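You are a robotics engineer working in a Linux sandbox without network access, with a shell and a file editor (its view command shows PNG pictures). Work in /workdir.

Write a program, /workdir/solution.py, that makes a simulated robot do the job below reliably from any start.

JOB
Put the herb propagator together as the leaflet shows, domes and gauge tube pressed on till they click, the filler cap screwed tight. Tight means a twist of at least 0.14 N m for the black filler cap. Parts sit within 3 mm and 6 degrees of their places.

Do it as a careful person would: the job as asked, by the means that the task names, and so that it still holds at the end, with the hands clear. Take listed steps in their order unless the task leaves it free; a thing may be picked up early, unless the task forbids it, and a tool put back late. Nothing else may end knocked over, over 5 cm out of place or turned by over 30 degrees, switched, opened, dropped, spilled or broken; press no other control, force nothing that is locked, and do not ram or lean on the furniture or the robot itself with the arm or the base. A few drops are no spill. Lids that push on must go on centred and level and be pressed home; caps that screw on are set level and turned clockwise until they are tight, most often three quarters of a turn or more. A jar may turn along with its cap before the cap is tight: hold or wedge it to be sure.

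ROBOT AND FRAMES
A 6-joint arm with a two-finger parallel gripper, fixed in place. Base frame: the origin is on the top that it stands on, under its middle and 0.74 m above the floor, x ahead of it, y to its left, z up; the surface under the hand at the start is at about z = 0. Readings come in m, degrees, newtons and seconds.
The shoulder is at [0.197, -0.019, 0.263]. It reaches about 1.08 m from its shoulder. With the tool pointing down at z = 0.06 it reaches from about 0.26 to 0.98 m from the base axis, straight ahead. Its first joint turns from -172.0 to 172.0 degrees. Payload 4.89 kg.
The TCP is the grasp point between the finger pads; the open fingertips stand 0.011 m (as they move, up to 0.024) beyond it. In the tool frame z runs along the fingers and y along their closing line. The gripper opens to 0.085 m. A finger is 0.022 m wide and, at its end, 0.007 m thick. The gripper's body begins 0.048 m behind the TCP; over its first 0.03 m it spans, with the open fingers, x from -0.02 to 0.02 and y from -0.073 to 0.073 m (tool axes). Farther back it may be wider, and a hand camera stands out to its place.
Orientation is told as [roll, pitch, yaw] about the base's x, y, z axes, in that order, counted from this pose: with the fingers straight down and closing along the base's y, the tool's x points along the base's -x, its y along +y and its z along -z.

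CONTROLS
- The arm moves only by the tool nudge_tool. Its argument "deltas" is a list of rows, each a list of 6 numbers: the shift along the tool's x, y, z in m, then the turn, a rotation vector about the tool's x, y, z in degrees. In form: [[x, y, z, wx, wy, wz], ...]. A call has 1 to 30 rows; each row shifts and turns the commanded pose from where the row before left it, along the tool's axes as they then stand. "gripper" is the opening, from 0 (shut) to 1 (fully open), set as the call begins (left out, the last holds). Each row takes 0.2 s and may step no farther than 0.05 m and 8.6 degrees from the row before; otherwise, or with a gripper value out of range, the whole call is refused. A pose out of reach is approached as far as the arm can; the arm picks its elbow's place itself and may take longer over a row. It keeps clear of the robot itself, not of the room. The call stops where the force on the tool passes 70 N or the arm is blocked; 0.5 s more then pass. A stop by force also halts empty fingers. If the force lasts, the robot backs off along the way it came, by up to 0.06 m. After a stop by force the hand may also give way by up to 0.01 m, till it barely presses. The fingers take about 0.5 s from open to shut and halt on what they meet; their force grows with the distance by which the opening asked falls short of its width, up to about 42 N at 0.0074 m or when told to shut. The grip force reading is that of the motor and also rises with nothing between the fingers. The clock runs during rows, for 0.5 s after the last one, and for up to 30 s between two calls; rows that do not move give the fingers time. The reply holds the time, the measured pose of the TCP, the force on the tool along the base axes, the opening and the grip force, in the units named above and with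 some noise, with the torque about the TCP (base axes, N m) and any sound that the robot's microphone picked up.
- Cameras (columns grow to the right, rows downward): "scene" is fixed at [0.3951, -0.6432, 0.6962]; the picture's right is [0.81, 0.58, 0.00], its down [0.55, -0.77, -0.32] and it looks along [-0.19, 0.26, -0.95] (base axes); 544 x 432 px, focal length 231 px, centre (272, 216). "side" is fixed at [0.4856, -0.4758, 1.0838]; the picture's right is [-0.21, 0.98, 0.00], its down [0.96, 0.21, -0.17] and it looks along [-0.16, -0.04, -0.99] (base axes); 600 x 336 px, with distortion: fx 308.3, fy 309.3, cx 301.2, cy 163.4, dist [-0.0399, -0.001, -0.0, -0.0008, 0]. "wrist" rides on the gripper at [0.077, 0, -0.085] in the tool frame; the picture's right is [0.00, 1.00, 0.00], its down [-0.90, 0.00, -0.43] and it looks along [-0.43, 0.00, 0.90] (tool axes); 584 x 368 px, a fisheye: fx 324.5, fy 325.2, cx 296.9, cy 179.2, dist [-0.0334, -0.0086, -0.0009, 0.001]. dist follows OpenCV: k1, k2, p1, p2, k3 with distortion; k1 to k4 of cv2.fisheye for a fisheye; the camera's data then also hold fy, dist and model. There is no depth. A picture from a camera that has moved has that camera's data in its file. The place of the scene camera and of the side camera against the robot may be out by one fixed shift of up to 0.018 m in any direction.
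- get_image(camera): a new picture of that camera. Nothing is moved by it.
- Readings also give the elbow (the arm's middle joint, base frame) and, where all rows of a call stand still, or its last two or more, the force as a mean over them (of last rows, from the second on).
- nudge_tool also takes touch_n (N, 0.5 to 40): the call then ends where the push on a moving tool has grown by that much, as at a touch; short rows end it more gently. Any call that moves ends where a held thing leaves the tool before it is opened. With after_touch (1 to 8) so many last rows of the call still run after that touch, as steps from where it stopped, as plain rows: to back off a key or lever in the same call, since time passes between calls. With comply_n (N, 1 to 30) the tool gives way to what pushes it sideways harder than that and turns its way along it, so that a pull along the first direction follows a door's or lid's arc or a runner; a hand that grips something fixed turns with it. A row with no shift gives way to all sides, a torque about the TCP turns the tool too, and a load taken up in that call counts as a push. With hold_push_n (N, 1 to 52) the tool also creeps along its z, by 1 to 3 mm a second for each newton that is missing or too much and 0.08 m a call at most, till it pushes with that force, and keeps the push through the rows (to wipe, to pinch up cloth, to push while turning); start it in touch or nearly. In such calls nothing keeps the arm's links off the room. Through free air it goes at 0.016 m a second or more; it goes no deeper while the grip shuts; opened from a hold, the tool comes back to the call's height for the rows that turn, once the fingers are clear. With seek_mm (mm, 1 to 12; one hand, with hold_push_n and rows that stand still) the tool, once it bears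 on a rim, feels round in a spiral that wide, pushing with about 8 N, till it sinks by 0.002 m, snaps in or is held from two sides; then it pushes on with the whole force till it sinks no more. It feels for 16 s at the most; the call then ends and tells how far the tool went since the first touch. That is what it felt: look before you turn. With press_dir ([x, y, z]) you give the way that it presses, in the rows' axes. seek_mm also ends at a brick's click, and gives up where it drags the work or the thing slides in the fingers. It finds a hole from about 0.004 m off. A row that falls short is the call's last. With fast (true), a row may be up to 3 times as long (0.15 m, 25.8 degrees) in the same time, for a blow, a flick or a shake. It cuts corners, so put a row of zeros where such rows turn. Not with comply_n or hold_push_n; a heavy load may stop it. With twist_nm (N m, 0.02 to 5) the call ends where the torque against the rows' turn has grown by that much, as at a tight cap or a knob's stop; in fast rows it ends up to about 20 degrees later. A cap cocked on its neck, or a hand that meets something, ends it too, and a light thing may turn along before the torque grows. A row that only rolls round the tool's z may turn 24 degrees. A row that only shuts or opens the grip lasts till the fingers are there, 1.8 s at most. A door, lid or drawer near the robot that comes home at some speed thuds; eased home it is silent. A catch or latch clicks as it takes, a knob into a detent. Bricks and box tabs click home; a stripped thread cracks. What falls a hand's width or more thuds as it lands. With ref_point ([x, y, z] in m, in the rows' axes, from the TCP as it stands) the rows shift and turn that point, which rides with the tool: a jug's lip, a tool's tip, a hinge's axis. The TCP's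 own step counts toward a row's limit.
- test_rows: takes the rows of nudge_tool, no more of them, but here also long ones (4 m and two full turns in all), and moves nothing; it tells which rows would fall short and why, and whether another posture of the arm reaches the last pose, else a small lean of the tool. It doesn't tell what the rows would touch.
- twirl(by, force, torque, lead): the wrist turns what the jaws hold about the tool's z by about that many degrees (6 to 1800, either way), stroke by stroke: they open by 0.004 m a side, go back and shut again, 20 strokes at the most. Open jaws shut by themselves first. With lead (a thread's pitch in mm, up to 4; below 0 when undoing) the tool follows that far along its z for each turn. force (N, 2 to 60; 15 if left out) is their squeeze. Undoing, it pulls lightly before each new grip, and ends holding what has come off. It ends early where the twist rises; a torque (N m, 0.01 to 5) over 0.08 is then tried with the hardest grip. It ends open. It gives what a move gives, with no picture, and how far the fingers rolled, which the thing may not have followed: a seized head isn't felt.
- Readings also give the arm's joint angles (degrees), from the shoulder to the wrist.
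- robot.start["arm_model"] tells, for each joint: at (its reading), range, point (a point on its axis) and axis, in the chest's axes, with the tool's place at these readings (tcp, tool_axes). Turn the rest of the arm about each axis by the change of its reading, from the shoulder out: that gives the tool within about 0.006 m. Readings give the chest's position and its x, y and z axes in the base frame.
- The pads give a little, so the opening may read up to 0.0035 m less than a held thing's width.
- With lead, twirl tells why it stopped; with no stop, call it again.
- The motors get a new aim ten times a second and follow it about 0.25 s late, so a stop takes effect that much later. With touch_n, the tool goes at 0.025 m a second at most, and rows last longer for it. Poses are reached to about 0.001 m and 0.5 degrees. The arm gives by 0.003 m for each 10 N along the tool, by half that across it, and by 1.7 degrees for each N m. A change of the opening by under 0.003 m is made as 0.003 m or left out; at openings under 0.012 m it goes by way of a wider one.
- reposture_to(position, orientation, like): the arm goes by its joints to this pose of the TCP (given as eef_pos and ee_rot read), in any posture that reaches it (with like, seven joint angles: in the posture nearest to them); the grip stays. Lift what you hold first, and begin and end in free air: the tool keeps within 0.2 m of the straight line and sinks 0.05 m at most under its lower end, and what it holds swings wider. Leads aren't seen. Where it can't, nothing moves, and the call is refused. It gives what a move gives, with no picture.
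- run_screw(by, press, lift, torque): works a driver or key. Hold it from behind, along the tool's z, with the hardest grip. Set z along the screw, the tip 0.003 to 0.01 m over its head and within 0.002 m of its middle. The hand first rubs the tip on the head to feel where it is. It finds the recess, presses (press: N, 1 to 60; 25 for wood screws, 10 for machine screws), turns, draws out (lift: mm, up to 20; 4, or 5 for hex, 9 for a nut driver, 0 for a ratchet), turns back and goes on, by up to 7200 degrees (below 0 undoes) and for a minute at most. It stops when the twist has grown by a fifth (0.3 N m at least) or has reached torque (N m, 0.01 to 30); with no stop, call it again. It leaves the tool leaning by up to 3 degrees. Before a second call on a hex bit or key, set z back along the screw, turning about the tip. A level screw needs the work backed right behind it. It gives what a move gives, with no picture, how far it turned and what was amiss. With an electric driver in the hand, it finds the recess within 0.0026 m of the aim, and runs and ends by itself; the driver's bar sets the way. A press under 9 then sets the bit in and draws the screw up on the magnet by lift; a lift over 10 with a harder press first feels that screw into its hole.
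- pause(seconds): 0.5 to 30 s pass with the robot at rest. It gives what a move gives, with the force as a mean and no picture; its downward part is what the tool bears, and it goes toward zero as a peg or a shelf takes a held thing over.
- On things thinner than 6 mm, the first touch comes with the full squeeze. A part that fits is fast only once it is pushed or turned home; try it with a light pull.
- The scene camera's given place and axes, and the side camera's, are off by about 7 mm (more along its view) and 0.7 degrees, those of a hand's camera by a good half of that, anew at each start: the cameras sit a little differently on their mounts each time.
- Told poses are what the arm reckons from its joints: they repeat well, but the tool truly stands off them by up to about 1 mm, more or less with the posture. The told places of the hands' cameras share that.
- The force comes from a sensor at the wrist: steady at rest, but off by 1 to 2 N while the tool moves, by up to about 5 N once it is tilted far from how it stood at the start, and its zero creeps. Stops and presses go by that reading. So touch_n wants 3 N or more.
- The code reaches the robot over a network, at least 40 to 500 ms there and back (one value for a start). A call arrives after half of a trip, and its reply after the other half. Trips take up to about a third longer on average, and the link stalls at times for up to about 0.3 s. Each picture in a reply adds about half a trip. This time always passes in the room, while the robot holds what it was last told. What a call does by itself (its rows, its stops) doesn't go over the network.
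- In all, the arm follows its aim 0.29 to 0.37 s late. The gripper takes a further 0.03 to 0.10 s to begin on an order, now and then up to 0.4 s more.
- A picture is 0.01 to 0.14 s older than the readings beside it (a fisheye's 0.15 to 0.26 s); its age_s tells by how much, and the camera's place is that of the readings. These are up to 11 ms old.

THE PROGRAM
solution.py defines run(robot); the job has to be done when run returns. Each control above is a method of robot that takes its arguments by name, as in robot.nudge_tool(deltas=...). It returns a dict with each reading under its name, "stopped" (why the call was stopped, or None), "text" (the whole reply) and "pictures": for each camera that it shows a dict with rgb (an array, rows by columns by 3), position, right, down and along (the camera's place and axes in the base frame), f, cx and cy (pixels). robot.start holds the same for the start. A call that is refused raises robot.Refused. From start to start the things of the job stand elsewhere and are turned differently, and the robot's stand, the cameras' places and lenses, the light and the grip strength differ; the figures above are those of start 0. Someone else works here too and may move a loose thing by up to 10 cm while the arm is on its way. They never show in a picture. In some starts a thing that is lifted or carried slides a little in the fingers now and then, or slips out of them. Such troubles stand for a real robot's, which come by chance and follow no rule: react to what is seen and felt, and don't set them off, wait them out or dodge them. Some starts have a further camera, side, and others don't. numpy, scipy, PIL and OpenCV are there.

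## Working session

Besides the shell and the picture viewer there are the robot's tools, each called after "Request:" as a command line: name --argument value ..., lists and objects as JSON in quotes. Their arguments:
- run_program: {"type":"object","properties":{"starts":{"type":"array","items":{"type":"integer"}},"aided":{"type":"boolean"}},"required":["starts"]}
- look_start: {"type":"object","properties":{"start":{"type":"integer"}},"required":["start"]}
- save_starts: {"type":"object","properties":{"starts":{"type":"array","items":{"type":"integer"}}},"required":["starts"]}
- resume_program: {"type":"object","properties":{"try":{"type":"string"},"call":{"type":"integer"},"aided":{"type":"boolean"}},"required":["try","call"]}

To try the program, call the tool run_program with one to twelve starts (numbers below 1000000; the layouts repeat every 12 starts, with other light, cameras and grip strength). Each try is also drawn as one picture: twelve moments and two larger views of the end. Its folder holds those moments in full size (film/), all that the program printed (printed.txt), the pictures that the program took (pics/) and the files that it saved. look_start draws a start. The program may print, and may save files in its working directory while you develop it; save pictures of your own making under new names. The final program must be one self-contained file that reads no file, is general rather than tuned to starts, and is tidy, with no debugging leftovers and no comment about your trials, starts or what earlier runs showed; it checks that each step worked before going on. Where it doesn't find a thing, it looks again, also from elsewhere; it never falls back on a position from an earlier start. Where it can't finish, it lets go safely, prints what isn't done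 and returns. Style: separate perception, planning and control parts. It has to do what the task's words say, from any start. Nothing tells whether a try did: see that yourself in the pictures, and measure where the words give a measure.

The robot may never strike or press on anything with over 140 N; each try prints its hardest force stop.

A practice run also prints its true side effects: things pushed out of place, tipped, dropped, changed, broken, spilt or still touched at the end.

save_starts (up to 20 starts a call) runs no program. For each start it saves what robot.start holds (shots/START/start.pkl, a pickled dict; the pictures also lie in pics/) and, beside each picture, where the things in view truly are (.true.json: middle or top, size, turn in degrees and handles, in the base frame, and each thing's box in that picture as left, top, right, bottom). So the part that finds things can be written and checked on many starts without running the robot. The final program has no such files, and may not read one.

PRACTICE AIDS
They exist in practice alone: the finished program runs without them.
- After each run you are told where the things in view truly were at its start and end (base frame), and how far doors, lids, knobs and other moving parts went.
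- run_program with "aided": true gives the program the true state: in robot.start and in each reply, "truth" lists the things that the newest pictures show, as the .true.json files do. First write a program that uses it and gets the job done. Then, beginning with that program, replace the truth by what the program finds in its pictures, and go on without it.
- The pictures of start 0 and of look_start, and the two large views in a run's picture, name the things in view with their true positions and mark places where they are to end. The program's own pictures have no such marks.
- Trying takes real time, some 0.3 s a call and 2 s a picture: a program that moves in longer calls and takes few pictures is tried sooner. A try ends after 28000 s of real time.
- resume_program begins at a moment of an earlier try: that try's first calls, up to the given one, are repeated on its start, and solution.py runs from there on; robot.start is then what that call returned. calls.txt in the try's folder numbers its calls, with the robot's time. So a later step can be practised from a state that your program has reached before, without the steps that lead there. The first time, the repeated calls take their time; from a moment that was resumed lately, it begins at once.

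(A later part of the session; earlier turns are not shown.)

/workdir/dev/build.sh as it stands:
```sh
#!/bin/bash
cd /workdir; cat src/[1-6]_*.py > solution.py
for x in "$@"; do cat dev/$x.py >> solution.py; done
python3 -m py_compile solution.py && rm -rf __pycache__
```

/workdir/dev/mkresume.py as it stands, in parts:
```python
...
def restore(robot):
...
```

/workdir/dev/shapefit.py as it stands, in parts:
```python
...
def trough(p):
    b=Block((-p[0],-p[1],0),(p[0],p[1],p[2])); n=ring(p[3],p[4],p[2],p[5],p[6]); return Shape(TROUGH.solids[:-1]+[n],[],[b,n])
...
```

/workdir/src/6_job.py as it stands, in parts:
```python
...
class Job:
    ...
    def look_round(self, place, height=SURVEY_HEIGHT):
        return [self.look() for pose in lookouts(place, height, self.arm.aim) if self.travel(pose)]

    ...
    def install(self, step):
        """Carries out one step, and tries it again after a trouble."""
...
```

```bash
cd /workdir && for f in debug.py mkresume.py exp.py drop.py d1.py d2.py d3.py fails.sh sec.sh lib.py raw.py ov.py cases.txt; do echo "=== $f"; cat dev/$f; done; ls runs | tail -30; df -h /workdir | tail -1
```

```text
=== debug.py


# ---- debugging
import pickle, time, traceback
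np.set_printoptions(precision=2, suppress=True, linewidth=200)
def fmt(p):
    return 'None' if p is None else '(%.1f %.1f %.1f | h%.1f lean%.1f)' % (*(p[:3, 3] * 1000), heading(p[:3, 0]), min(lean(p), 180 - lean(p)))
def dd(a, b): return difference(a, b) * [1e3, 1e3, 1e3, 1, 1, 1]
LOG = open('log.txt', 'w'); DBG = {'n': 0, 'truth': [], 'calls': 0}; T0 = time.time()
def log(*a): print(*a, file=LOG, flush=True)
_print = print
def print(*a, **k):
    _print(*a, **k)
    if 'file' not in k: _print('!!!', *a, file=LOG, flush=True)
def wrap(owner, name):
    def deco(f):
        old = getattr(owner, name); setattr(owner, name, lambda *a, **k: f(old, *a, **k))
    return deco
KEY = {TROUGH: 'trough', DECK: 'deck', WICK: 'wick', FLOAT: 'float', TUBE: 'tube', CAP: 'cap', DOME: 'dome', POTS[ORANGE]: 'orange', POTS[YELLOW]: 'yellow', POTS[BLUE]: 'blue'}
SHAPES = {**{v: k for k, v in KEY.items()}, 'leaflet': LEAFLET, 'stand': STAND[0].shape, 'pole': STAND[1].shape, 'wall': WALL}
def err(thing):
    c = [t for t in DBG['truth'] if KEY.get(thing.shape, '?') in t['name']]
    if not c or thing.pose is None: return ''
    t = min(c, key=lambda t: np.linalg.norm(thing.middle - t['centre']))
    return 'err[%.1f %.1f %.1f] tilt%s' % (*(thing.middle - t['centre']) * 1000, t['tilt'])
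@wrap(Job, 'look')
def _(old, self):
    if self.load: self.load.thing.pose = self.arm.pose @ self.load.in_tool
    r = self.arm.robot.get_image(camera='wrist'); pic = r['pictures']['wrist']; DBG['truth'] = r.get('truth', [])
    DBG['n'] += 1; names = {v: k for k, v in SHAPES.items()}
    d = {'pic': {**pic, 'rgb': None}, 'png': cv2.imencode('.png', pic['rgb'][:, :, ::-1])[1], 'tool': self.arm.pose, 'width': self.arm.width, 'mount': self.scene.mount, 'truth': DBG['truth'],
         'things': [(t.name, names[t.shape], t.pose, t in self.scene.assembly) for t in self.scene.things], 'load': self.load and (self.load.thing.name, self.load.in_tool)}
    pickle.dump(d, open('v%03d.pkl' % DBG['n'], 'wb'))
    log('  look', DBG['n'], fmt(self.arm.pose), 'call', DBG['calls'], 't%.0f' % self.arm.reply['t'], 'real%.0f' % (time.time() - T0)); DBG['calls'] += 1
    if self.load and DBG['truth'] and DBG['grasped'] is not None:
        th = Thing('', self.load.thing.shape, self.arm.pose @ DBG['grasped']); c = [t for t in DBG['truth'] if KEY[th.shape] in t['name']]
        if c:
            t = min(c, key=lambda t: np.linalg.norm(th.middle - t['centre']))
            log('    INHAND', self.load.thing.name, 'moved(tool)', ((t['centre'] - th.middle) @ self.arm.pose[:3, :3] * 1000).round(1), 'tilt %d vs %.0f' % (t['tilt'], lean(th.pose)), 'w%.1f' % (1000 * self.arm.width))
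    return View(pic, self.scene.mount, self.arm.width)
@wrap(Arm, 'note')
def _(old, self, reply):
    old(self, reply); DBG['calls'] += reply is not self.robot.start
    if reply.get('stopped') or reply.get('heard'): log('    stop:', str(reply.get('stopped')).replace('stopped in ', '').replace('the force on the tool changed', 'touch')[:45], '| heard', reply.get('heard'), fmt(self.pose), reply['contact_force'], 'w%.1f' % (1000 * self.width))
@wrap(Scene, 'fit')
def _(old, self, *a):
    r = old(self, *a); DBG['fits'].append('%.2f' % r); return r
@wrap(Scene, 'settle')
def _(old, self, view, things, guesses, tool=None):
    DBG['fits'] = []; before = things[0].pose; r = old(self, view, things, guesses, tool)
    f = shift(*carry(before, things[0].shape.middle)); d = dd(f, things[0].pose @ inverse(before) @ f)
    log('    fit', things[0].name.replace(' of the', ''), len(things), '/'.join(DBG['fits']), '>%.2f' % r, ' '.join('%.1f' % x for x in (d if tool is not None or guesses is ASKEW else d[[0, 1, 5]])), err(things[0])); return r
@wrap(Scene, 'search')
def _(old, self, views, part, attitudes, reach=np.inf):
    t = time.time(); r = old(self, views, part, attitudes, reach)
    log('    search', part.name, '%.2f' % r[0], fmt(r[1]), err(Thing('', part.shape, r[1])), '%.1fs' % (time.time() - t)); return r
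@wrap(Scene, 'calibrate')
def _(old, self, *a):
    r = old(self, *a); log('  calibrate %.2f' % r, dd(np.eye(4), self.mount), fmt(a[2].pose), err(a[2])); return r
@wrap(Job, 'grasp')
def _(old, self, site, grip, tool):
    part = site.part; DBG['grasped'] = None; log('  grasp', part.name, GRIPS[part.shape].index(grip), fmt(tool), 'gap%.1f' % (1000 * site.gap(tool, grip.width))); old(self, site, grip, tool); log('    width %.1f' % (1000 * self.arm.width)); DBG['grasped'] = self.load.in_tool
@wrap(Job, 'lower')
def _(old, self, goal):
    old(self, goal); log('    bears at %.1f' % (1000 * self.height_over(goal)))
@wrap(Arm, 'press')
def _(old, self, force, **k):
    p = self.pose; old(self, force, **k); log('    press', force, k, ((self.pose - p)[:3, 3] * 1000), self.reply.get('mean force'))
@wrap(Arm, 'twirl')
def _(old, self, *a):
    r = old(self, *a); log('    twirl', r, fmt(self.pose)); return r
@wrap(Job, 'install')
def _(old, self, step):
    log('==', step.part.name, 'call', DBG['calls']); old(self, step)
@wrap(Arm, 'allows')
def _(old, self, poses):
    r = old(self, poses); DBG['calls'] += 1
    if not r: log('    NOT ALLOWED', fmt(poses[-1]))
    return r
@wrap(Scene, 'search_askew')
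def _(old, self, views, part, reach):
    t = time.time(); r = old(self, views, part, reach)
    log('    askew', part.name, len(views), '%.2f' % r[0], fmt(r[1]), err(Thing('', part.shape, r[1])), '%.1fs' % (time.time() - t)); return r
_plan_shove = plan_shove
def plan_shove(*a):
    t = time.time(); r = _plan_shove(*a); log('!!! SHOVE', r and (fmt(r[0]), fmt(r[1])), '%.1fs' % (time.time() - t)); return r
=== mkresume.py
# mkresume.py run look  -> dev/state.py : embeds the logged state; defines restore(robot)->Job
import sys,pickle,base64,zlib
d=pickle.load(open(f'/workdir/runs/{sys.argv[1]}/v{int(sys.argv[2]):03d}.pkl','rb')); d={k:d[k] for k in('things','mount','load','width')}
open('/workdir/dev/state.py','w').write(f'''
import base64
STATE=pickle.loads(base64.b64decode({base64.b64encode(pickle.dumps(d))!r}))
def restore(robot):
    job=Job(robot); job.scene.mount=STATE['mount']; T={{t.name:t for t in job.scene.things}}
    for n,s,p,a in STATE['things']:
        if n not in T: T[n]=Thing(n,SHAPES[s]); job.scene.things.append(T[n])
        T[n].pose=p
        if a: job.scene.assembly[T[n]]={{s.part.name:s.base for s in job.steps}}.get(n)
    if STATE['load']: job.load=Load(T[STATE['load'][0]],STATE['load'][1],STATE['width']); DBG['grasped']=job.load.in_tool
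    job.T=T; job.S={{s.part.name:s for s in job.steps}}
    return job
''')
=== exp.py
def run(robot):
    job=restore(robot); arm=job.arm; step=job.S['dome of the yellow pot']; part=step.part
    job.fallen.add(part); job.find(part); site=job.site(part)
    for i,grip in enumerate(GRIPS[DOME]):
        h=site.hold(grip)
        if h: print(i,'%.1f'%h[0],fmt(h[1]),solve_joints(h[1]), solve_joints(standing_back(h[1])))
    tool=site.hold(GRIPS[DOME][10])[1]
    for legs in islice(ways(arm.aim,standing_back(tool),0.04,job.obstacles(),None),1):
        poses=[*chain(*legs),tool]
        print(len(poses), robot.test_rows(deltas=arm.rows_through(poses[::-1 - len(poses) // 30][::-1]))['text'][:900])
        print([solve_joints(p).round().tolist() for p in poses[-8:]])
=== drop.py

# ---- drop harness
ATTEMPTS = 6
DROP = {'job': None, 'done': set(), 'rng': None}
MODES = {0: 'lift', 1: 'seat', 2: 'mid'}
def drop_now(job, tilt):
    arm, rng = job.arm, DROP['rng']; part = job.load.thing
    if tilt:
        c = shift(*carry(arm.pose @ job.load.in_tool, part.shape.middle)); a = rng.uniform(0, 6.28)
        to = c @ turn(tilt * np.cos(a), tilt * np.sin(a)) @ inverse(c) @ arm.aim
        if robot_gap([to], job.load.width, job.obstacles()) > 0.003: arm.move(to)
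    log('  DROP', part.name, 'tilt%.0f' % tilt, fmt(arm.pose @ job.load.in_tool), 'call', DBG['calls'])
    arm.send([arm.aim] * 4, gripper=min(1, (job.load.width + 0.012) / FULL_OPENING))
    r = arm.robot.get_image(camera='scene'); DBG['calls'] += 1
    c = [t for t in r.get('truth', []) if KEY[part.shape] in t['name']]; here = carry(arm.pose @ job.load.in_tool, part.shape.middle)
    if c:
        t = min(c, key=lambda t: np.linalg.norm(here[:2] - t['centre'][:2])); log('!!! LANDED', part.name, 'off%.0f' % (1000 * np.linalg.norm(here[:2] - t['centre'][:2])), 'z%.0f' % (1000 * t['centre'][2]), 'tilt', t['tilt'])
    if arm.aim[2, 3] - fingertip(0) > (c and t['centre'][2] + t['size'][2] / 2 + .005 or 0): arm.set_fingers(0)
    raise Trouble('dropped')
@wrap(Job, 'line_up')
def _(old, self, step):
    name = step.part.name
    if DROP['rng'] is None:
        seed = int(abs(self.arm.robot.start['eef_pos'][0]) * 1e4); DROP['rng'] = np.random.default_rng(seed)
    if name in DROP['done'] or not any(k in name for k in DROP_PARTS): return old(self, step)
    DROP['done'].add(name); rng = DROP['rng']; mode = rng.choice(DROP_MODES); small = step.part.shape not in (WICK, DECK)
    log('  MODE', mode)
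    if mode == 'seat':
        self.carry_to(self.seat(step), step.clear); self.aim_at_seat(step, [])
        self.arm.move(shift(z=rng.uniform(step.near, step.clear) - self.height_over(step.goal)) @ self.arm.aim); drop_now(self, 0)
    hold = replace(self.seat(step), margin=0.0).hold(self.load.grip)
    legs = next(ways(self.arm.aim, shift(z=step.clear) @ hold[1], self.load.width, self.obstacles(), self.load)); poses = [*chain(*legs)]
    n = min(len(poses), len(legs[0]) + 1) if mode == 'lift' else rng.integers(len(legs[0]), len(poses) + 1)
    if mode == 'early':
        way = np.cumsum([separation(a, b)[0] for a, b in zip([self.arm.aim] + poses, poses)]); n = max(len(legs[0]), min(len(poses) - 3, np.searchsorted(way, rng.uniform(0.12, 0.36)) + 1))
    self.arm.follow([poses[:n]]); drop_now(self, rng.uniform(*DROP_TILT) if small else rng.uniform(0, 10))
@wrap(Job, 'install')
def _(old, self, step):
    if step.base not in self.scene.assembly: return
    try: old(self, step)
    except Trouble as t:
        log('!!! FAILED', step.part.name); self.give_up(step)
        if step.part.shape is DECK: raise
@wrap(Job, 'find')
def _(old, self, part):
    if part.pose is None and part.name in DROP.setdefault('lost', set()): raise Trouble('lost')
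    try: old(self, part)
    except Trouble: DROP['lost'] = DROP.get('lost', set()) | {part.name}; raise
=== d1.py
DROP_PARTS, DROP_MODES, DROP_TILT = ('',), ('lift',), (0, 35)
=== d2.py
DROP_PARTS, DROP_MODES, DROP_TILT = ('',), ('seat',), (0, 35)
=== d3.py
DROP_PARTS, DROP_MODES, DROP_TILT = ('',), ('early',), (0, 35)
=== fails.sh
#!/bin/bash
# fails.sh NNN : per-start drop outcomes, with the troubles of steps that needed more than one retry
for d in /workdir/runs/$1_start*; do echo "=== ${d##*_start} drops $(grep -c LANDED $d/log.txt) failed $(grep -c FAILED $d/log.txt)"; grep -E '^!!!|^==|DROP| askew ' $d/log.txt | cut -c1-120 | grep -v dropped | sed -e 's/dome of the/dome/g' -e 's/the arm stopped on its way (stopped in row [0-9]*: //' | awk '{ if ($0==p) {n++} else { if (n) print "      (x" n+1 ")"; print; n=0 } p=$0 }' | awk '/^==/{if(bad)printf "%s",buf; buf=""; bad=0; next} !/ askew /{buf=buf $0 "\n"} /^!!!/&&!/LANDED/{bad=1} END{if(bad)printf "%s",buf}'; done
=== sec.sh
#!/bin/bash
awk -v p="== $2" 'index($0,"==")==1{on=index($0,p)==1} on' /workdir/runs/$1/log.txt | sed -e 's/stop: row [0-9]*: touch by as much as was asked; the co | heard/T/' -e 's/dome of the/dome/' -e 's/  */ /g' -e 's/ real[0-9]*//' | cut -c1-140
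=== lib.py
import glob,pickle,json,os,time,sys
for _f in sorted(glob.glob('/workdir/src/[1-6]_*.py')): exec(compile(open(_f).read(),_f,'exec'))
np.set_printoptions(precision=4,suppress=True,linewidth=160)
PAL=np.array([[150,190,220],[255,255,255],[30,30,30],[0,150,0],[255,60,0],[0,255,255],[0,110,255],[0,0,220],[90,90,90]],np.uint8)
def loadpic(f):
    p=json.load(open(f[:-4]+'.json')); p['rgb']=cv2.imread(f)[:,:,::-1].copy(); return p
def overlay(view,things,others=None,sc=2,blind=False):
    im=cv2.resize(view.picture['rgb'][:,:,::-1],None,fx=sc,fy=sc,interpolation=cv2.INTER_CUBIC)
    if blind:
        c,_=cv2.findContours(cv2.resize(view.blind,None,fx=sc,fy=sc),cv2.RETR_LIST,cv2.CHAIN_APPROX_SIMPLE); cv2.drawContours(im,c,-1,(255,255,0),1)
    for t in things:
        tr=Trace(view,t,things if others is None else others,2)
        for u in view.project(tr.points): cv2.circle(im,tuple((((u+0.5)*sc-0.5)*16).astype(int).tolist()),14,(255,0,255),-1,cv2.LINE_AA,4)
    return im
KINDS={'green herb trough':TROUGH,'cream pot deck':DECK,'felt wick bar':WICK,'red float':FLOAT,'clear gauge tube':TUBE,'black filler cap':CAP,'clear dome':DOME,'orange basil pot':POTS[ORANGE],'yellow thyme pot':POTS[YELLOW],'blue mint pot':POTS[BLUE]}
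def truth(s):
    T={(t['name'],tuple(np.round(t['centre'],2))):t for k in range(s%12,40,12) for f in glob.glob(f'/workdir/shots/{k}/pics/*.true.json') for t in json.load(open(f))['things']}
    out=[]
    for t in T.values():
        if not any(o['name']==t['name'] and np.linalg.norm(np.subtract(o['centre'],t['centre']))<0.02 for o in out): out.append(t)
    return out
LEAF={0:(-.065,-.505,92),1:(.52,-.563,-180),2:(-.211,.619,91),3:(-.064,-.47,90),4:(.515,-.437,175),6:(.52,-.564,-180),7:(-.048,-.51,96),8:(-.082,-.678,132),9:(-.064,-.52,90),10:(-.025,-.465,89),11:(-.06,-.471,92)}
def LV(f,mount=np.eye(4)):
    d=pickle.load(open(f,'rb')); return View(d['pic'],mount,d['width'])
def miss(thing,s):
    if thing.pose is None: return None
    if thing.shape is LEAFLET:
        if s%12 not in LEAF: return 0
        return 1000*np.linalg.norm(carry(thing.pose,(-.094,0,0))[:2]-LEAF[s%12][:2])
    return 1000*min(np.linalg.norm(thing.middle[:2]-t['centre'][:2]) for t in truth(s) if KINDS.get(t['name']) is thing.shape)
SHAPES={'trough':TROUGH,'deck':DECK,'wick':WICK,'float':FLOAT,'tube':TUBE,'cap':CAP,'dome':DOME,'orange':POTS[ORANGE],'yellow':POTS[YELLOW],'blue':POTS[BLUE],'leaflet':LEAFLET,'stand':STAND[0].shape,'pole':STAND[1].shape,'wall':WALL}
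def state(run,n):
    """view, scene, {name:thing}, raw dict of a logged look"""
    d=pickle.load(open(f'/workdir/runs/{run}/v{n:03d}.pkl','rb')); d['pic']['rgb']=cv2.imdecode(d['png'],1)[:,:,::-1].copy()
    sc=Scene(); sc.mount=d['mount']; sc.things=[Thing(n,SHAPES[s],p) for n,s,p,a in d['things']]; T={t.name:t for t in sc.things}
    B={s.part.name:s.base.name for s in leaflet_steps(T['trough'])}; sc.assembly={t:T.get(B.get(t.name)) for t,x in zip(sc.things,d['things']) if x[3]}
    if d['load']: T[d['load'][0]].pose=d['tool']@d['load'][1]
    return View(d['pic'],d['mount'],d['width']),sc,T,d
def fmt(p): return 'None' if p is None else '(%.1f %.1f %.1f | h%.1f lean%.1f)' % (*(p[:3, 3] * 1000), heading(p[:3, 0]), min(lean(p), 180 - lean(p)))
def layout(l):
    P=pickle.load(open(f'/workdir/dev/lay{l}.pkl','rb')); sc=Scene(); tr=Thing('trough',TROUGH,P['trough']); steps=leaflet_steps(tr)
    sc.things+=[tr,Thing('leaflet',LEAFLET,P['leaflet']),Thing('wall',WALL,P['leaflet'])]+[s.part for s in steps]
    for s in steps: s.part.pose=P[s.part.name]
    return sc,steps
=== raw.py
# raw.py run:n:name[:zoom] ... -> raw crops round the TRUE place of a thing (gamma lifted) -> dev/a.png
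import sys; exec(open('/workdir/dev/lib.py').read())
tiles=[]
for a in sys.argv[1:]:
    r,n,name,*z=a.split(':'); z=float(z[0]) if z else 3; v,sc,T,d=state(r,int(n))
    c=[t['centre'] for t in d['truth'] if name in t['name']] or [t.middle for t in sc.others() if name in t.name]; c=min(c,key=lambda p:np.linalg.norm(p-d['tool'][:3,3]))
    im=cv2.resize(v.picture['rgb'][:,:,::-1],None,fx=z,fy=z,interpolation=cv2.INTER_CUBIC); im=np.uint8(255*(im/255.)**0.6)
    c=(v.project(np.array(c))*z).astype(int); x=np.clip(c[0]-170,0,im.shape[1]-340); y=np.clip(c[1]-140,0,im.shape[0]-280)
    t=im[y:y+280,x:x+340].copy(); cv2.putText(t,a,(3,14),0,.45,(0,0,255),1); tiles.append(t)
per=min(4,len(tiles))
while len(tiles)%per: tiles.append(0*tiles[0])
cv2.imwrite('/workdir/dev/a.png',np.vstack([np.hstack(tiles[i:i+per]) for i in range(0,len(tiles),per)]))
=== ov.py
# ov.py run n[:name,...] ... -> dev/a.png montage with overlays
import sys; exec(open('/workdir/dev/lib.py').read())
run=sys.argv[1]; ims=[]
for a in sys.argv[2:]:
    n,_,names=a.partition(':'); v,sc,T,d=state(run,int(n))
    th=[t for t in sc.others() if names and any(k in t.name for k in names.split(','))]
    im=overlay(v,th,sc.others(),sc=2 if len(sys.argv)<5 else 1)
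    cv2.putText(im,n,(5,20),0,0.7,(0,0,255),2); ims.append(im)
per=1 if len(ims)<3 else 2
while len(ims)%per: ims.append(0*ims[0])
cv2.imwrite('/workdir/dev/a.png',np.vstack([np.hstack(ims[i:i+per]) for i in range(0,len(ims),per)]))
=== cases.txt
[('043_start0',17,'wick bar',3),('043_start5',31,'float',3)]
039_start0
039_start1
039_start2
039_start3
039_start5
039_start6
039_start7
039_start9
040_start84
040_start85
040_start86
040_start87
040_start88
040_start89
040_start90
040_start91
040_start92
040_start93
040_start94
040_start95
041_start6
042_start6
043_start0
043_start1
043_start2
043_start3
043_start5
043_start6
043_start7
043_start9
/dev/vda        252G  9.0G   73G  12% /
```

```bash
cd /workdir && dev/sec.sh 043_start7 "blue pot" | head -40; echo; dev/sec.sh 040_start92 "dome" 2>/dev/null | head; ls runs/040_start92 | head; cat dev/shv.py; grep -n "look 159\|look 158\|look 160" runs/043_start7/log.txt; sed -n 620,630p runs/043_start7/calls.txt | cut -c1-150
```

```text
== blue pot call 573
 look 144 (407.8 -834.4 147.5 | h120.0 lean0.1) call 575 t1246
 search blue pot 0.80 (418.5 -850.7 0.0 | h-0.0 lean0.0) err[0.5 1.3 0.0] tilt0 0.2s
 grasp blue pot 2 (418.1 -849.2 64.1 | h105.0 lean10.0) gap25.9
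 look 145 (417.1 -843.1 98.3 | h104.9 lean9.9) call 579 t1253
 fit blue pot 1 0.84 >0.84 -0.0 0.2 -0.0 err[0.4 1.5 0.0] tilt0
 look 146 (418.3 -848.5 64.0 | h104.9 lean9.9) call 581 t1257
 fit blue pot 1 0.88 >0.88 0.1 -0.1 -0.0 err[0.5 1.5 0.0] tilt0
 look 147 (418.3 -848.5 64.2 | h104.9 lean10.0) call 584 t1261
 fit blue pot 1 0.87 >0.87 0.6 0.1 -0.0 err[0.3 0.6 -0.0] tilt0
 width 55.6
 MODE early
 DROP blue pot tilt20 (348.7 -746.6 138.4 | h-5.2 lean19.6) call 587
 stop: None | heard thud (368.9 -748.5 199.3 | h101.6 lean18.6) [1.1, 0.4, 0.8] w67.7
!!! LANDED blue pot off258 z26 tilt 76
!!! blue pot: dropped
 look 148 (360.1 -730.1 148.4 | h90.1 lean0.1) call 592 t1275
 search blue pot 0.00 (359.2 -747.5 0.0 | h-0.0 lean0.0) err[19.2 -256.5 7.0] tilt76 0.4s
 look 149 (332.2 -699.1 228.3 | h120.1 lean0.1) call 595 t1278
 search blue pot 0.00 (358.0 -748.0 0.0 | h0.0 lean0.0) err[18.0 -257.0 7.0] tilt76 0.6s
 look 150 (360.1 -662.8 287.9 | h90.1 lean0.2) call 598 t1282
 search blue pot 0.00 (360.5 -747.7 0.0 | h-0.0 lean0.0) err[20.5 -256.7 7.0] tilt76 0.5s
 look 151 (341.9 -748.0 148.2 | h180.0 lean0.2) call 601 t1287
 search blue pot 0.53 (352.2 -487.0 59.1 | h39.4 lean34.0) err[-2.1 -7.7 5.7] tilt76 1.6s
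 look 152 (303.2 -748.6 227.7 | h180.0 lean0.2) call 604 t1291
 look 153 (332.2 -699.4 228.4 | h119.8 lean0.1) call 607 t1295
 look 154 (388.4 -699.7 227.8 | h59.8 lean0.1) call 610 t1299
 search blue pot 0.00 (359.3 -748.7 0.0 | h0.0 lean0.0) err[19.3 -257.7 7.0] tilt76 0.9s
 askew blue pot 3 0.00 None 0.2s
 look 155 (260.1 -517.0 370.1 | h-37.8 lean0.1) call 613 t1305
 look 156 (260.2 -517.0 369.8 | h52.2 lean0.2) call 616 t1310
 look 157 (260.3 -517.0 370.0 | h142.1 lean0.2) call 619 t1315
 look 158 (260.4 -517.1 369.6 | h-128.1 lean0.3) call 622 t1320
 search blue pot 0.79 (332.7 -520.6 17.1 | h76.1 lean75.4) err[0.3 1.5 -0.6] tilt76 5.0s
 look 159 (324.1 -498.4 140.2 | h-149.9 lean0.2) call 625 t1327
 search blue pot 0.70 (332.8 -520.5 17.1 | h76.2 lean75.4) err[0.5 1.5 -0.6] tilt76 1.9s
 fit dome yellow pot 1 0.67/0.75 >0.67 0.8 -0.0 0.0 err[0.9 0.8 0.0] tilt0
 fit dome orange pot 1 0.39/0.75 >0.60 2.0 2.7 0.0 err[2.6 4.0 0.0] tilt0
 look 160 (324.1 -498.4 140.3 | h-149.9 lean0.2) call 628 t1331
 look 161 (331.6 -473.2 140.3 | h120.0 lean0.1) call 631 t1336

calls.txt
film
film.png
pics
printed.txt
solution.py
exec(open('/workdir/dev/lib.py').read())
def attempt(sc,part,plans,goal):
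    ob=sc.others(part); t=time.time(); out=[]
    for tight in (False,True):
        a=Site(part,part.pose,ob,leaving=tight); tr=plan_transfer(a,goal)
        so=None if tr else plan_stopover(a,goal,resting_places(part,[np.eye(4),*part.shape.rests],plans,ob))
        out.append('direct#%d'%GRIPS[part.shape].index(tr[0]) if tr else 'via#%d'%GRIPS[part.shape].index(plan_transfer(a,so)[0]) if so else 'none')
    t1=time.time(); r=plan_shove(Site(part,part.pose,ob),plans)
    print(part.name,fmt(part.pose),out,'shove',r and (fmt(r[0]),fmt(r[1])),'%.0f+%.0fs'%(t1-t,time.time()-t1),flush=True)
if __name__=='__main__':
  for run,n,name in [('039_start2',17,'wick bar'),('039_start9',99,'orange pot'),('039_start9',37,'float'),('039_start1',30,'float'),('043_start7',161,'blue pot')]:
    v,sc,T,d=state(run,n); plans=[state(run,k)[0].plan for k in (1,2,3,4,n)]; part=T[name]
    s,p=sc.search([v],part,[np.eye(4)]+part.shape.rests,0.1); part.pose=p
    st={s.part.name:s for s in leaflet_steps(T['trough'])}[name]; st.base=T[st.base.name]
    attempt(sc,part,plans,Site(part,st.goal,sc.others(part),True,True))
494:  look 158 (260.4 -517.1 369.6 | h-128.1 lean0.3) call 622 t1320 real756
496:  look 159 (324.1 -498.4 140.2 | h-149.9 lean0.2) call 625 t1327 real763
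500:  look 160 (324.1 -498.4 140.3 | h-149.9 lean0.2) call 628 t1331 real767
620 1315.7 s get_image
621 1316.5 s test_rows
622 1320.3 s nudge_tool
623 1320.8 s get_image
624 1324.3 s test_rows
625 1327.0 s nudge_tool
626 1327.4 s get_image
627 1329.0 s test_rows
628 1330.7 s nudge_tool
629 1331.1 s get_image
630 1331.9 s test_rows
```

```bash
cd /workdir && python3 dev/mkresume.py 043_start7 159 && cat > dev/exp.py <<'E'
def run(robot):
    job=restore(robot); step=job.S[EXP_PART]
    job.scene.plans.update(v.plan for v in job.look_round(job.trough.middle))
    job.fallen.add(step.part)
    for s in job.steps:
        if s.part in job.scene.assembly and s.fastening: job.fastened.add(s.part)
    job.install(step)
EXP_PART='blue pot'
E
dev/build.sh debug state exp
```

```text
(no output)
```

Request:
resume_program --try "043_start7" --call 625 --aided true

```text
start 7: the program ran to its end; ended at 1492 s after 68 calls; force stops 0; side effects: none; picture: runs/044_start7/film.png
truly, at the start (base frame, m): green herb trough middle [0.259, -0.523, 0.035], turned 91.0 degrees; felt wick bar middle [0.053, -0.847, 0.009], turned -61.0 degrees; red float middle [0.2, -0.296, 0.034], turned -106.0 degrees; cream pot deck middle [0.14, -0.52, 0.01], turned 90.0 degrees; orange basil pot middle [0.368, -0.585, 0.033], turned 84.0 degrees; yellow thyme pot middle [0.168, -0.86, 0.033], turned 111.0 degrees; blue mint pot middle [0.418, -0.852, 0.033], turned -3.0 degrees; clear dome middle [0.293, -0.247, 0.031], turned -136.0 degrees; clear dome middle [0.185, -0.171, 0.031], turned 118.0 degrees; clear dome middle [0.437, -0.393, 0.031], turned -146.0 degrees; clear gauge tube middle [0.524, -0.408, 0.013], turned -104.0 degrees; black filler cap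 middle [0.109, -0.306, 0.008], turned 169.0 degrees; herb propagator leaflet middle [-0.048, -0.51, 0.133], turned 96.0 degrees
truly, at the end (base frame, m): green herb trough middle [0.259, -0.523, 0.035], turned 91.0 degrees; felt wick bar middle [0.259, -0.522, 0.015], turned -89.0 degrees; red float middle [0.256, -0.387, 0.04], turned -5.0 degrees; cream pot deck middle [0.259, -0.495, 0.056], turned 91.0 degrees; orange basil pot middle [0.26, -0.596, 0.058], turned -34.0 degrees; yellow thyme pot middle [0.26, -0.523, 0.058], turned 160.0 degrees; blue mint pot middle [0.257, -0.451, 0.058], turned -63.0 degrees; clear dome middle [0.293, -0.247, 0.031], turned -136.0 degrees; clear dome middle [0.185, -0.171, 0.031], turned 118.0 degrees; clear dome middle [0.437, -0.393, 0.031], turned -146.0 degrees; clear gauge tube middle [0.257, -0.388, 0.076], turned 137.0 degrees; herb propagator leaflet middle [-0.048, -0.51, 0.133], turned 96.0 degrees
```

```bash
cd /workdir && dev/sec.sh 044_start7 "blue pot" | grep -v "^ fit" | head -70
```

```text
== blue pot call 12
 look 5 (358.8 -489.7 140.9 | h-0.2 lean0.3) call 14 t1349
 search blue pot 0.63 (331.6 -520.4 17.1 | h75.8 lean75.4) err[-0.6 1.5 -0.6] tilt76 1.0s
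 look 6 (358.7 -489.8 140.9 | h-0.2 lean0.3) call 17 t1353
 look 7 (339.8 -471.7 140.6 | h89.6 lean0.2) call 20 t1358
 look 8 (321.3 -489.6 141.2 | h179.9 lean0.4) call 23 t1363
 search blue pot 0.66 (331.7 -520.5 17.1 | h75.7 lean75.4) err[-0.4 1.4 -0.6] tilt76 0.7s
 askew blue pot 3 0.70 (331.8 -520.6 17.7 | h76.3 lean75.8) err[-0.4 1.4 -0.1] tilt76 10.1s
!!! SHOVE ('(330.6 -441.6 42.3 | h-90.0 lean25.0)', '(372.0 -596.1 42.3 | h-90.0 lean25.0)') 1.2s
 look 9 (364.9 -653.2 139.6 | h-150.1 lean0.4) call 32 t1413
 search blue pot 0.70 (369.1 -664.4 17.1 | h69.2 lean75.4) err[0.5 1.4 0.4] tilt76 0.7s
 look 10 (365.1 -644.4 139.4 | h-150.1 lean0.4) call 35 t1417
 look 11 (371.3 -618.5 139.5 | h119.8 lean0.2) call 38 t1422
 look 12 (395.8 -625.7 139.3 | h29.9 lean0.2) call 41 t1427
 search blue pot 0.72 (368.4 -664.5 17.1 | h69.2 lean75.4) err[-0.3 1.4 0.4] tilt76 0.9s
 askew blue pot 3 0.72 (368.3 -664.6 17.8 | h69.5 lean76.1) err[-0.3 1.3 0.7] tilt76 8.8s
 grasp blue pot 7 (390.6 -608.0 41.0 | h69.2 lean30.4) gap17.7
 look 13 (396.9 -591.2 69.9 | h69.2 lean30.0) call 45 t1444
 look 14 (389.1 -607.8 40.3 | h69.2 lean30.0) call 47 t1448
 look 15 (389.1 -607.8 40.4 | h69.2 lean30.1) call 50 t1453
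 width 55.3
 look 16 (260.9 -457.6 153.4 | h105.2 lean45.2) call 53 t1461
 INHAND blue pot moved(tool) [-1.5 0.1 0.6] tilt 1 vs 0 w55.3
 look 17 (258.8 -458.9 116.0 | h105.2 lean45.2) call 59 t1472
 INHAND blue pot moved(tool) [-1.7 0.3 1.2] tilt 1 vs 0 w55.3
 T None (258.9 -458.1 91.3 | h105.7 lean45.4) [1.4, -0.9, 0.5] w55.3
 bears at 0.6
 look 18 (274.0 -513.3 147.6 | h105.7 lean45.4) call 67 t1491
```

```bash
cd /workdir && grep -n "look 17 " runs/039_start2/log.txt; grep -n "look 99 \|look 37 " runs/039_start9/log.txt;  grep -n "look 30 " runs/039_start1/log.txt; cat runs/040_start92/printed.txt; wc -l runs/040_start92/calls.txt; ls runs/040_start92/pics | wc -l; python3 dev/mkresume.py 039_start2 17; sed -i "s/^EXP_PART=.*/EXP_PART='wick bar'/" dev/exp.py; dev/build.sh debug state exp
```

```text
54:  look 17 (60.7 481.2 131.6 | h-119.8 lean0.2) call 61 t119 real110
118:  look 37 (147.2 -358.5 129.6 | h-149.8 lean0.3) call 146 t260 real155
357:  look 99 (397.0 -570.9 140.7 | h90.2 lean0.1) call 419 t781 real431
101:  look 30 (267.8 -150.9 60.6 | h20.4 lean44.8) call 116 t188 real138
dome of the yellow pot: the arm stopped on its way (stopped in row 6: the held thing left the tool; the commanded pose is now the measured one)
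dome of the yellow pot: it cannot be gripped where it lies
dome of the yellow pot: it cannot be gripped where it lies
dome of the yellow pot: it cannot be gripped where it lies
dome of the yellow pot: it cannot be gripped where it lies
dome of the yellow pot: it cannot be gripped where it lies
dome of the yellow pot: it cannot be gripped where it lies
dome of the yellow pot: it cannot be gripped where it lies
dome of the yellow pot: it cannot be gripped where it lies
dome of the yellow pot: it cannot be gripped where it lies
Stopped: the dome of the yellow pot could not be fitted. Not done: dome of the yellow pot, dome of the blue pot.
512 runs/040_start92/calls.txt
258
```

Request:
resume_program --try "039_start2" --call 61 --aided true

```text
start 2: the program ran to its end; ended at 577 s after 207 calls; force stops 0; side effects: gr deck on the floor; picture: runs/045_start2/film.png
truly, at the start (base frame, m): green herb trough middle [0.145, 0.555, 0.035], turned 88.0 degrees; felt wick bar middle [-0.041, 0.275, 0.009], turned 102.0 degrees; red float middle [0.093, 0.773, 0.034], turned 158.0 degrees; cream pot deck middle [0.006, 0.531, 0.01], turned 80.0 degrees; orange basil pot middle [0.183, 0.298, 0.033], turned 104.0 degrees; yellow thyme pot middle [0.247, 0.161, 0.033], turned -100.0 degrees; blue mint pot middle [0.314, 0.408, 0.033], turned 93.0 degrees; clear dome middle [0.012, 0.804, 0.031], turned 168.0 degrees; clear dome middle [0.248, 0.696, 0.031], turned 177.0 degrees; clear dome middle [0.3, 0.601, 0.031], turned 100.0 degrees; clear gauge tube middle [0.092, 0.945, 0.013], turned -1.0 degrees; black filler cap middle [0.277, 0.777, 0.008], turned -114.0 degrees
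truly, at the end (base frame, m): green herb trough middle [0.145, 0.555, 0.035], turned 88.0 degrees; felt wick bar middle [0.145, 0.555, 0.015], turned -92.0 degrees; red float middle [-0.022, 0.681, 0.034], turned 172.0 degrees; cream pot deck middle [0.685, 0.104, -0.73], turned 91.0 degrees; orange basil pot middle [0.183, 0.298, 0.033], turned 104.0 degrees; yellow thyme pot middle [0.247, 0.161, 0.033], turned -100.0 degrees; blue mint pot middle [0.314, 0.408, 0.033], turned 93.0 degrees; clear dome middle [0.012, 0.804, 0.031], turned 168.0 degrees; clear dome middle [0.248, 0.696, 0.031], turned 177.0 degrees; clear dome middle [0.3, 0.601, 0.031], turned 100.0 degrees; clear gauge tube middle [0.092, 0.945, 0.013], turned -1.0 degrees; black filler cap middle [0.277, 0.777, 0.008], turned -114.0 degrees; herb propagator leaflet middle [-0.211, 0.619, 0.133], turned 91.0 degrees
wick bar: the arm stopped on its way (stopped in row 29: the held thing left the tool; the commanded pose is now the measured one)
wick bar: it does not come to lie where it can be gripped
```

```bash
cd /workdir && dev/sec.sh 045_start2 "wick" | grep -v "^ fit" | head -70;  python3 dev/mkresume.py 039_start9 99; sed -i "s/^EXP_PART=.*/EXP_PART='orange pot'/" dev/exp.py; dev/build.sh debug state exp
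```

```text
== wick bar call 12
 look 5 (60.9 481.0 132.6 | h-120.3 lean0.2) call 14 t143
 search wick bar 0.79 (79.3 495.6 17.0 | h-94.3 lean90.0) err[0.1 -0.7 0.0] tilt90 0.8s
 look 6 (60.7 480.4 132.3 | h-120.2 lean0.2) call 17 t146
 look 7 (54.0 505.0 132.0 | h150.0 lean0.1) call 20 t150
 look 8 (103.7 507.9 127.9 | h99.9 lean19.1) call 23 t153
 search wick bar 0.73 (79.5 496.0 17.0 | h-94.5 lean90.0) err[0.3 -0.3 0.0] tilt90 0.7s
 askew wick bar 3 0.76 (79.5 495.9 17.2 | h-94.4 lean89.2) err[0.3 -0.4 0.1] tilt90 14.7s
 grasp pot deck 0 (8.4 539.3 30.8 | h-10.4 lean0.0) gap7.0
 look 9 (8.5 539.5 66.0 | h-10.6 lean0.2) call 28 t182
 look 10 (8.1 538.7 31.3 | h-10.6 lean0.2) call 30 t185
 look 11 (8.1 538.7 31.5 | h-10.6 lean0.2) call 33 t188
 width 28.1
 stop: row 29: the held thing left the tool; the com | heard thud (705.8 118.0 61.3 | h-89.4 lean0.3) [0.0, 0.3, -0.1] w0.0
!!! wick bar: the arm stopped on its way (stopped in row 29: the held thing left the tool; the commanded pose is now the measured one)
 look 12 (61.6 480.8 131.9 | h-120.1 lean0.2) call 40 t207
 search wick bar 0.84 (79.0 496.2 17.0 | h-94.4 lean90.0) err[-0.1 -0.1 0.0] tilt90 0.7s
 look 13 (60.7 481.2 131.7 | h-120.1 lean0.2) call 43 t210
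 look 14 (53.8 506.4 131.5 | h150.0 lean0.2) call 46 t214
 look 15 (103.7 509.0 127.6 | h99.8 lean19.4) call 49 t217
 search wick bar 0.81 (79.5 495.9 17.0 | h-94.4 lean90.0) err[0.3 -0.4 0.0] tilt90 0.7s
 askew wick bar 3 0.79 (79.5 495.9 17.3 | h85.6 lean89.4) err[0.4 -0.4 0.2] tilt90 10.9s
!!! SHOVE ('(65.8 382.9 35.5 | h2.8 lean25.0)', '(65.8 542.9 35.5 | h2.8 lean25.0)') 0.5s
 look 16 (68.5 640.2 131.1 | h-89.9 lean0.4) call 59 t263
 search wick bar 0.86 (80.3 651.1 17.0 | h-94.8 lean90.0) err[0.1 -0.2 0.0] tilt90 0.6s
 look 17 (61.7 636.4 131.0 | h-119.8 lean0.3) call 62 t266
 look 18 (54.9 661.6 131.3 | h150.0 lean0.0) call 65 t270
 look 19 (104.2 664.1 126.7 | h100.1 lean19.3) call 68 t274
 search wick bar 0.80 (80.3 650.7 17.0 | h-94.9 lean90.0) err[0.2 -0.6 0.0] tilt90 0.5s
 askew wick bar 3 0.79 (80.4 650.7 17.2 | h85.1 lean89.4) err[0.2 -0.5 0.1] tilt90 13.2s
 grasp float 0 (94.8 773.7 71.4 | h-105.0 lean0.0) gap22.6
 look 20 (94.5 774.3 106.0 | h-104.9 lean0.3) call 72 t299
 look 21 (92.6 774.2 71.3 | h-104.9 lean0.3) call 74 t302
 look 22 (92.5 774.2 71.2 | h-104.9 lean0.3) call 77 t306
 width 6.1
 stop: row 3: touch by as much as was asked; the com | heard None (-21.4 680.9 71.3 | h-90.1 lean0.4) [0.0, 0.0, 1.0] w6.1
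 bears at 0.1
 look 23 (61.7 635.0 131.4 | h-120.2 lean0.1) call 86 t323
 search wick bar 0.89 (80.3 650.8 17.0 | h-94.8 lean90.0) err[0.2 -0.4 0.0] tilt90 0.6s
 look 24 (61.6 635.0 131.4 | h-120.1 lean0.1) call 89 t326
 look 25 (55.3 660.4 131.3 | h150.1 lean0.3) call 92 t330
 look 26 (104.1 663.3 126.9 | h100.0 lean19.3) call 95 t333
 search wick bar 0.82 (80.4 650.9 17.0 | h-94.8 lean90.0) err[0.2 -0.3 0.0] tilt90 0.6s
 askew wick bar 3 0.80 (80.4 650.8 17.4 | h85.1 lean89.4) err[0.2 -0.4 0.3] tilt90 12.8s
!!! SHOVE ('(67.1 532.6 35.5 | h-45.0 lean25.0)', '(67.1 582.6 35.5 | h-45.0 lean25.0)') 0.6s
 look 27 (79.4 684.1 131.6 | h-60.0 lean0.2) call 105 t374
 search wick bar 0.84 (80.4 690.7 17.0 | h-94.5 lean90.0) err[0.2 0.4 0.0] tilt90 0.6s
 search dome blue pot 0.71 (248.8 694.1 0.0 | h-0.0 lean0.0) err[0.8 -1.9 0.0] tilt0 0.1s
 look 28 (79.8 675.4 131.3 | h-60.0 lean0.2) call 108 t377
 look 29 (55.1 681.4 131.2 | h-150.0 lean0.1) call 111 t381
 look 30 (61.2 706.2 131.8 | h120.1 lean0.2) call 114 t385
 search wick bar 0.87 (80.5 690.5 17.0 | h-94.5 lean90.0) err[0.4 0.2 0.0] tilt90 0.6s
 askew wick bar 3 0.82 (80.6 690.5 17.2 | h-94.5 lean89.5) err[0.4 0.2 0.1] tilt90 10.4s
 grasp wick bar 132 (76.7 761.2 44.4 | h-94.5 lean0.0) gap10.2
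 look 31 (76.1 759.9 78.6 | h-94.5 lean0.1) call 118 t406
 look 32 (75.2 760.2 43.5 | h-94.5 lean0.1) call 120 t408
 look 33 (76.1 761.1 44.6 | h-94.5 lean0.1) call 124 t414
 width 18.4
 stop: row 5: touch by as much as was asked; the com | heard None (-71.0 350.6 44.9 | h44.7 lean0.1) [0.5, -0.3, 1.0] w18.4
 bears at 0.3
!!! wick bar: it does not come to lie where it can be gripped
 look 34 (-2.5 399.3 132.1 | h0.2 lean0.5) call 134 t441
 search wick bar 0.79 (-27.6 406.7 17.0 | h44.3 lean90.0) err[-0.1 0.1 0.0] tilt90 0.7s
 look 35 (-2.5 399.3 132.1 | h0.2 lean0.5) call 137 t443
 look 36 (-20.5 381.0 131.6 | h-90.2 lean0.4) call 140 t447
 look 37 (-39.6 399.1 131.4 | h179.9 lean0.4) call 143 t451
 search wick bar 0.83 (-27.4 406.5 17.0 | h44.2 lean90.0) err[0.1 -0.1 0.0] tilt90 0.5s
 askew wick bar 3 0.86 (-27.3 406.7 17.3 | h44.2 lean89.3) err[0.1 0.1 0.2] tilt90 10.1s
 grasp wick bar 127 (7.5 428.0 44.4 | h-135.7 lean0.0) gap20.0
 look 38 (8.4 427.2 79.4 | h-135.8 lean0.2) call 147 t468
```

Request:
resume_program --try "039_start9" --call 419 --aided true

```text
start 9: the program ran to its end; ended at 918 s after 68 calls; force stops 0; side effects: none; picture: runs/046_start9/film.png
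truly, at the start (base frame, m): green herb trough middle [0.285, -0.52, 0.035], turned 90.0 degrees; felt wick bar middle [0.048, -0.813, 0.009], turned -167.0 degrees; red float middle [0.173, -0.3, 0.034], turned -130.0 degrees; cream pot deck middle [0.163, -0.594, 0.01], turned 91.0 degrees; orange basil pot middle [0.425, -0.513, 0.033], turned 91.0 degrees; yellow thyme pot middle [0.44, -0.632, 0.033], turned -140.0 degrees; blue mint pot middle [0.288, -0.762, 0.033], turned -110.0 degrees; clear dome middle [0.424, -0.278, 0.031], turned 111.0 degrees; clear dome middle [0.143, -0.386, 0.031], turned -14.0 degrees; clear dome middle [0.403, -0.382, 0.031], turned -104.0 degrees; clear gauge tube middle [0.257, -0.06, 0.013], turned 94.0 degrees; black filler cap middle [0.303, -0.227, 0.008], turned 175.0 degrees
truly, at the end (base frame, m): green herb trough middle [0.285, -0.519, 0.035], turned 90.0 degrees; felt wick bar middle [0.285, -0.52, 0.015], turned 90.0 degrees; red float middle [0.162, -0.352, 0.01], turned -90.0 degrees; cream pot deck middle [0.285, -0.491, 0.056], turned 90.0 degrees; orange basil pot middle [0.286, -0.592, 0.058], turned 63.0 degrees; yellow thyme pot middle [0.46, -0.48, 0.033], turned -141.0 degrees; blue mint pot middle [0.288, -0.762, 0.033], turned -110.0 degrees; clear dome middle [0.424, -0.278, 0.031], turned 111.0 degrees; clear dome middle [0.143, -0.386, 0.031], turned -14.0 degrees; clear dome middle [0.403, -0.382, 0.031], turned -104.0 degrees; clear gauge tube middle [0.285, -0.385, 0.076], turned 52.0 degrees; black filler cap middle [0.285, -0.659, 0.065], turned 127.0 degrees; herb propagator leaflet middle [-0.064, -0.52, 0.133], turned 90.0 degrees
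```

```bash
cd /workdir && dev/sec.sh 046_start9 "orange pot" | grep -v "^ fit" | head -70
```

```text
== orange pot call 12
 look 5 (381.9 -598.2 140.6 | h-150.0 lean0.1) call 14 t802
 search orange pot 0.73 (405.5 -558.1 17.1 | h-105.4 lean75.4) err[1.1 0.1 0.4] tilt76 1.7s
 look 6 (381.9 -598.2 140.6 | h-150.0 lean0.1) call 17 t806
 look 7 (388.6 -573.3 140.2 | h120.2 lean0.3) call 20 t810
 look 8 (413.2 -579.7 139.9 | h30.0 lean0.1) call 23 t814
 search orange pot 0.69 (405.4 -558.3 17.1 | h-105.2 lean75.4) err[1.0 -0.1 0.4] tilt76 0.7s
 askew orange pot 3 0.70 (405.5 -557.8 17.9 | h-106.0 lean76.2) err[1.1 0.3 0.8] tilt76 9.1s
 grasp yellow pot 0 (441.5 -632.0 62.5 | h120.0 lean0.0) gap14.5
 look 9 (442.0 -631.8 97.0 | h119.9 lean0.2) call 27 t838
 look 10 (441.9 -632.1 62.3 | h119.9 lean0.2) call 29 t841
 look 11 (441.8 -632.2 62.5 | h119.9 lean0.2) call 32 t845
 width 55.1
 T None (460.2 -480.3 62.6 | h119.9 lean0.2) [0.4, 0.2, 0.1] w55.1
 bears at 0.1
 look 12 (387.0 -573.4 140.1 | h119.9 lean0.2) call 40 t861
 search orange pot 0.70 (405.5 -558.1 17.1 | h-105.0 lean75.4) err[1.3 0.0 0.4] tilt76 1.1s
 look 13 (387.1 -573.3 140.1 | h119.9 lean0.2) call 43 t864
 look 14 (412.5 -579.9 140.8 | h29.8 lean0.1) call 46 t868
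 look 15 (405.9 -604.8 140.6 | h-60.0 lean0.1) call 49 t872
 search orange pot 0.70 (405.4 -558.2 17.1 | h-105.1 lean75.4) err[1.0 0.0 0.4] tilt76 0.6s
 askew orange pot 3 0.70 (405.5 -557.8 17.9 | h-108.0 lean76.1) err[1.2 0.3 0.8] tilt76 7.9s
 grasp orange pot 8 (391.9 -617.0 40.7 | h63.0 lean32.9) gap4.1
 look 16 (392.9 -636.0 71.0 | h62.8 lean33.0) call 53 t890
 look 17 (390.9 -617.2 40.8 | h62.8 lean33.0) call 55 t892
 look 18 (390.9 -617.2 40.9 | h62.8 lean32.9) call 58 t896
 width 56.2
 look 19 (283.9 -583.7 155.2 | h104.6 lean45.0) call 61 t903
 INHAND orange pot moved(tool) [-0.5 -1.3 0.4] tilt 1 vs 0 w56.2
 look 20 (283.9 -583.9 114.9 | h104.6 lean45.0) call 63 t906
 INHAND orange pot moved(tool) [-0.6 -1.2 0.1] tilt 1 vs 0 w56.2
 T None (284.2 -584.2 90.1 | h104.6 lean45.1) [1.9, -0.3, -0.9] w55.4
 bears at 0.9
 look 21 (269.8 -529.4 146.0 | h104.6 lean45.1) call 67 t918
```

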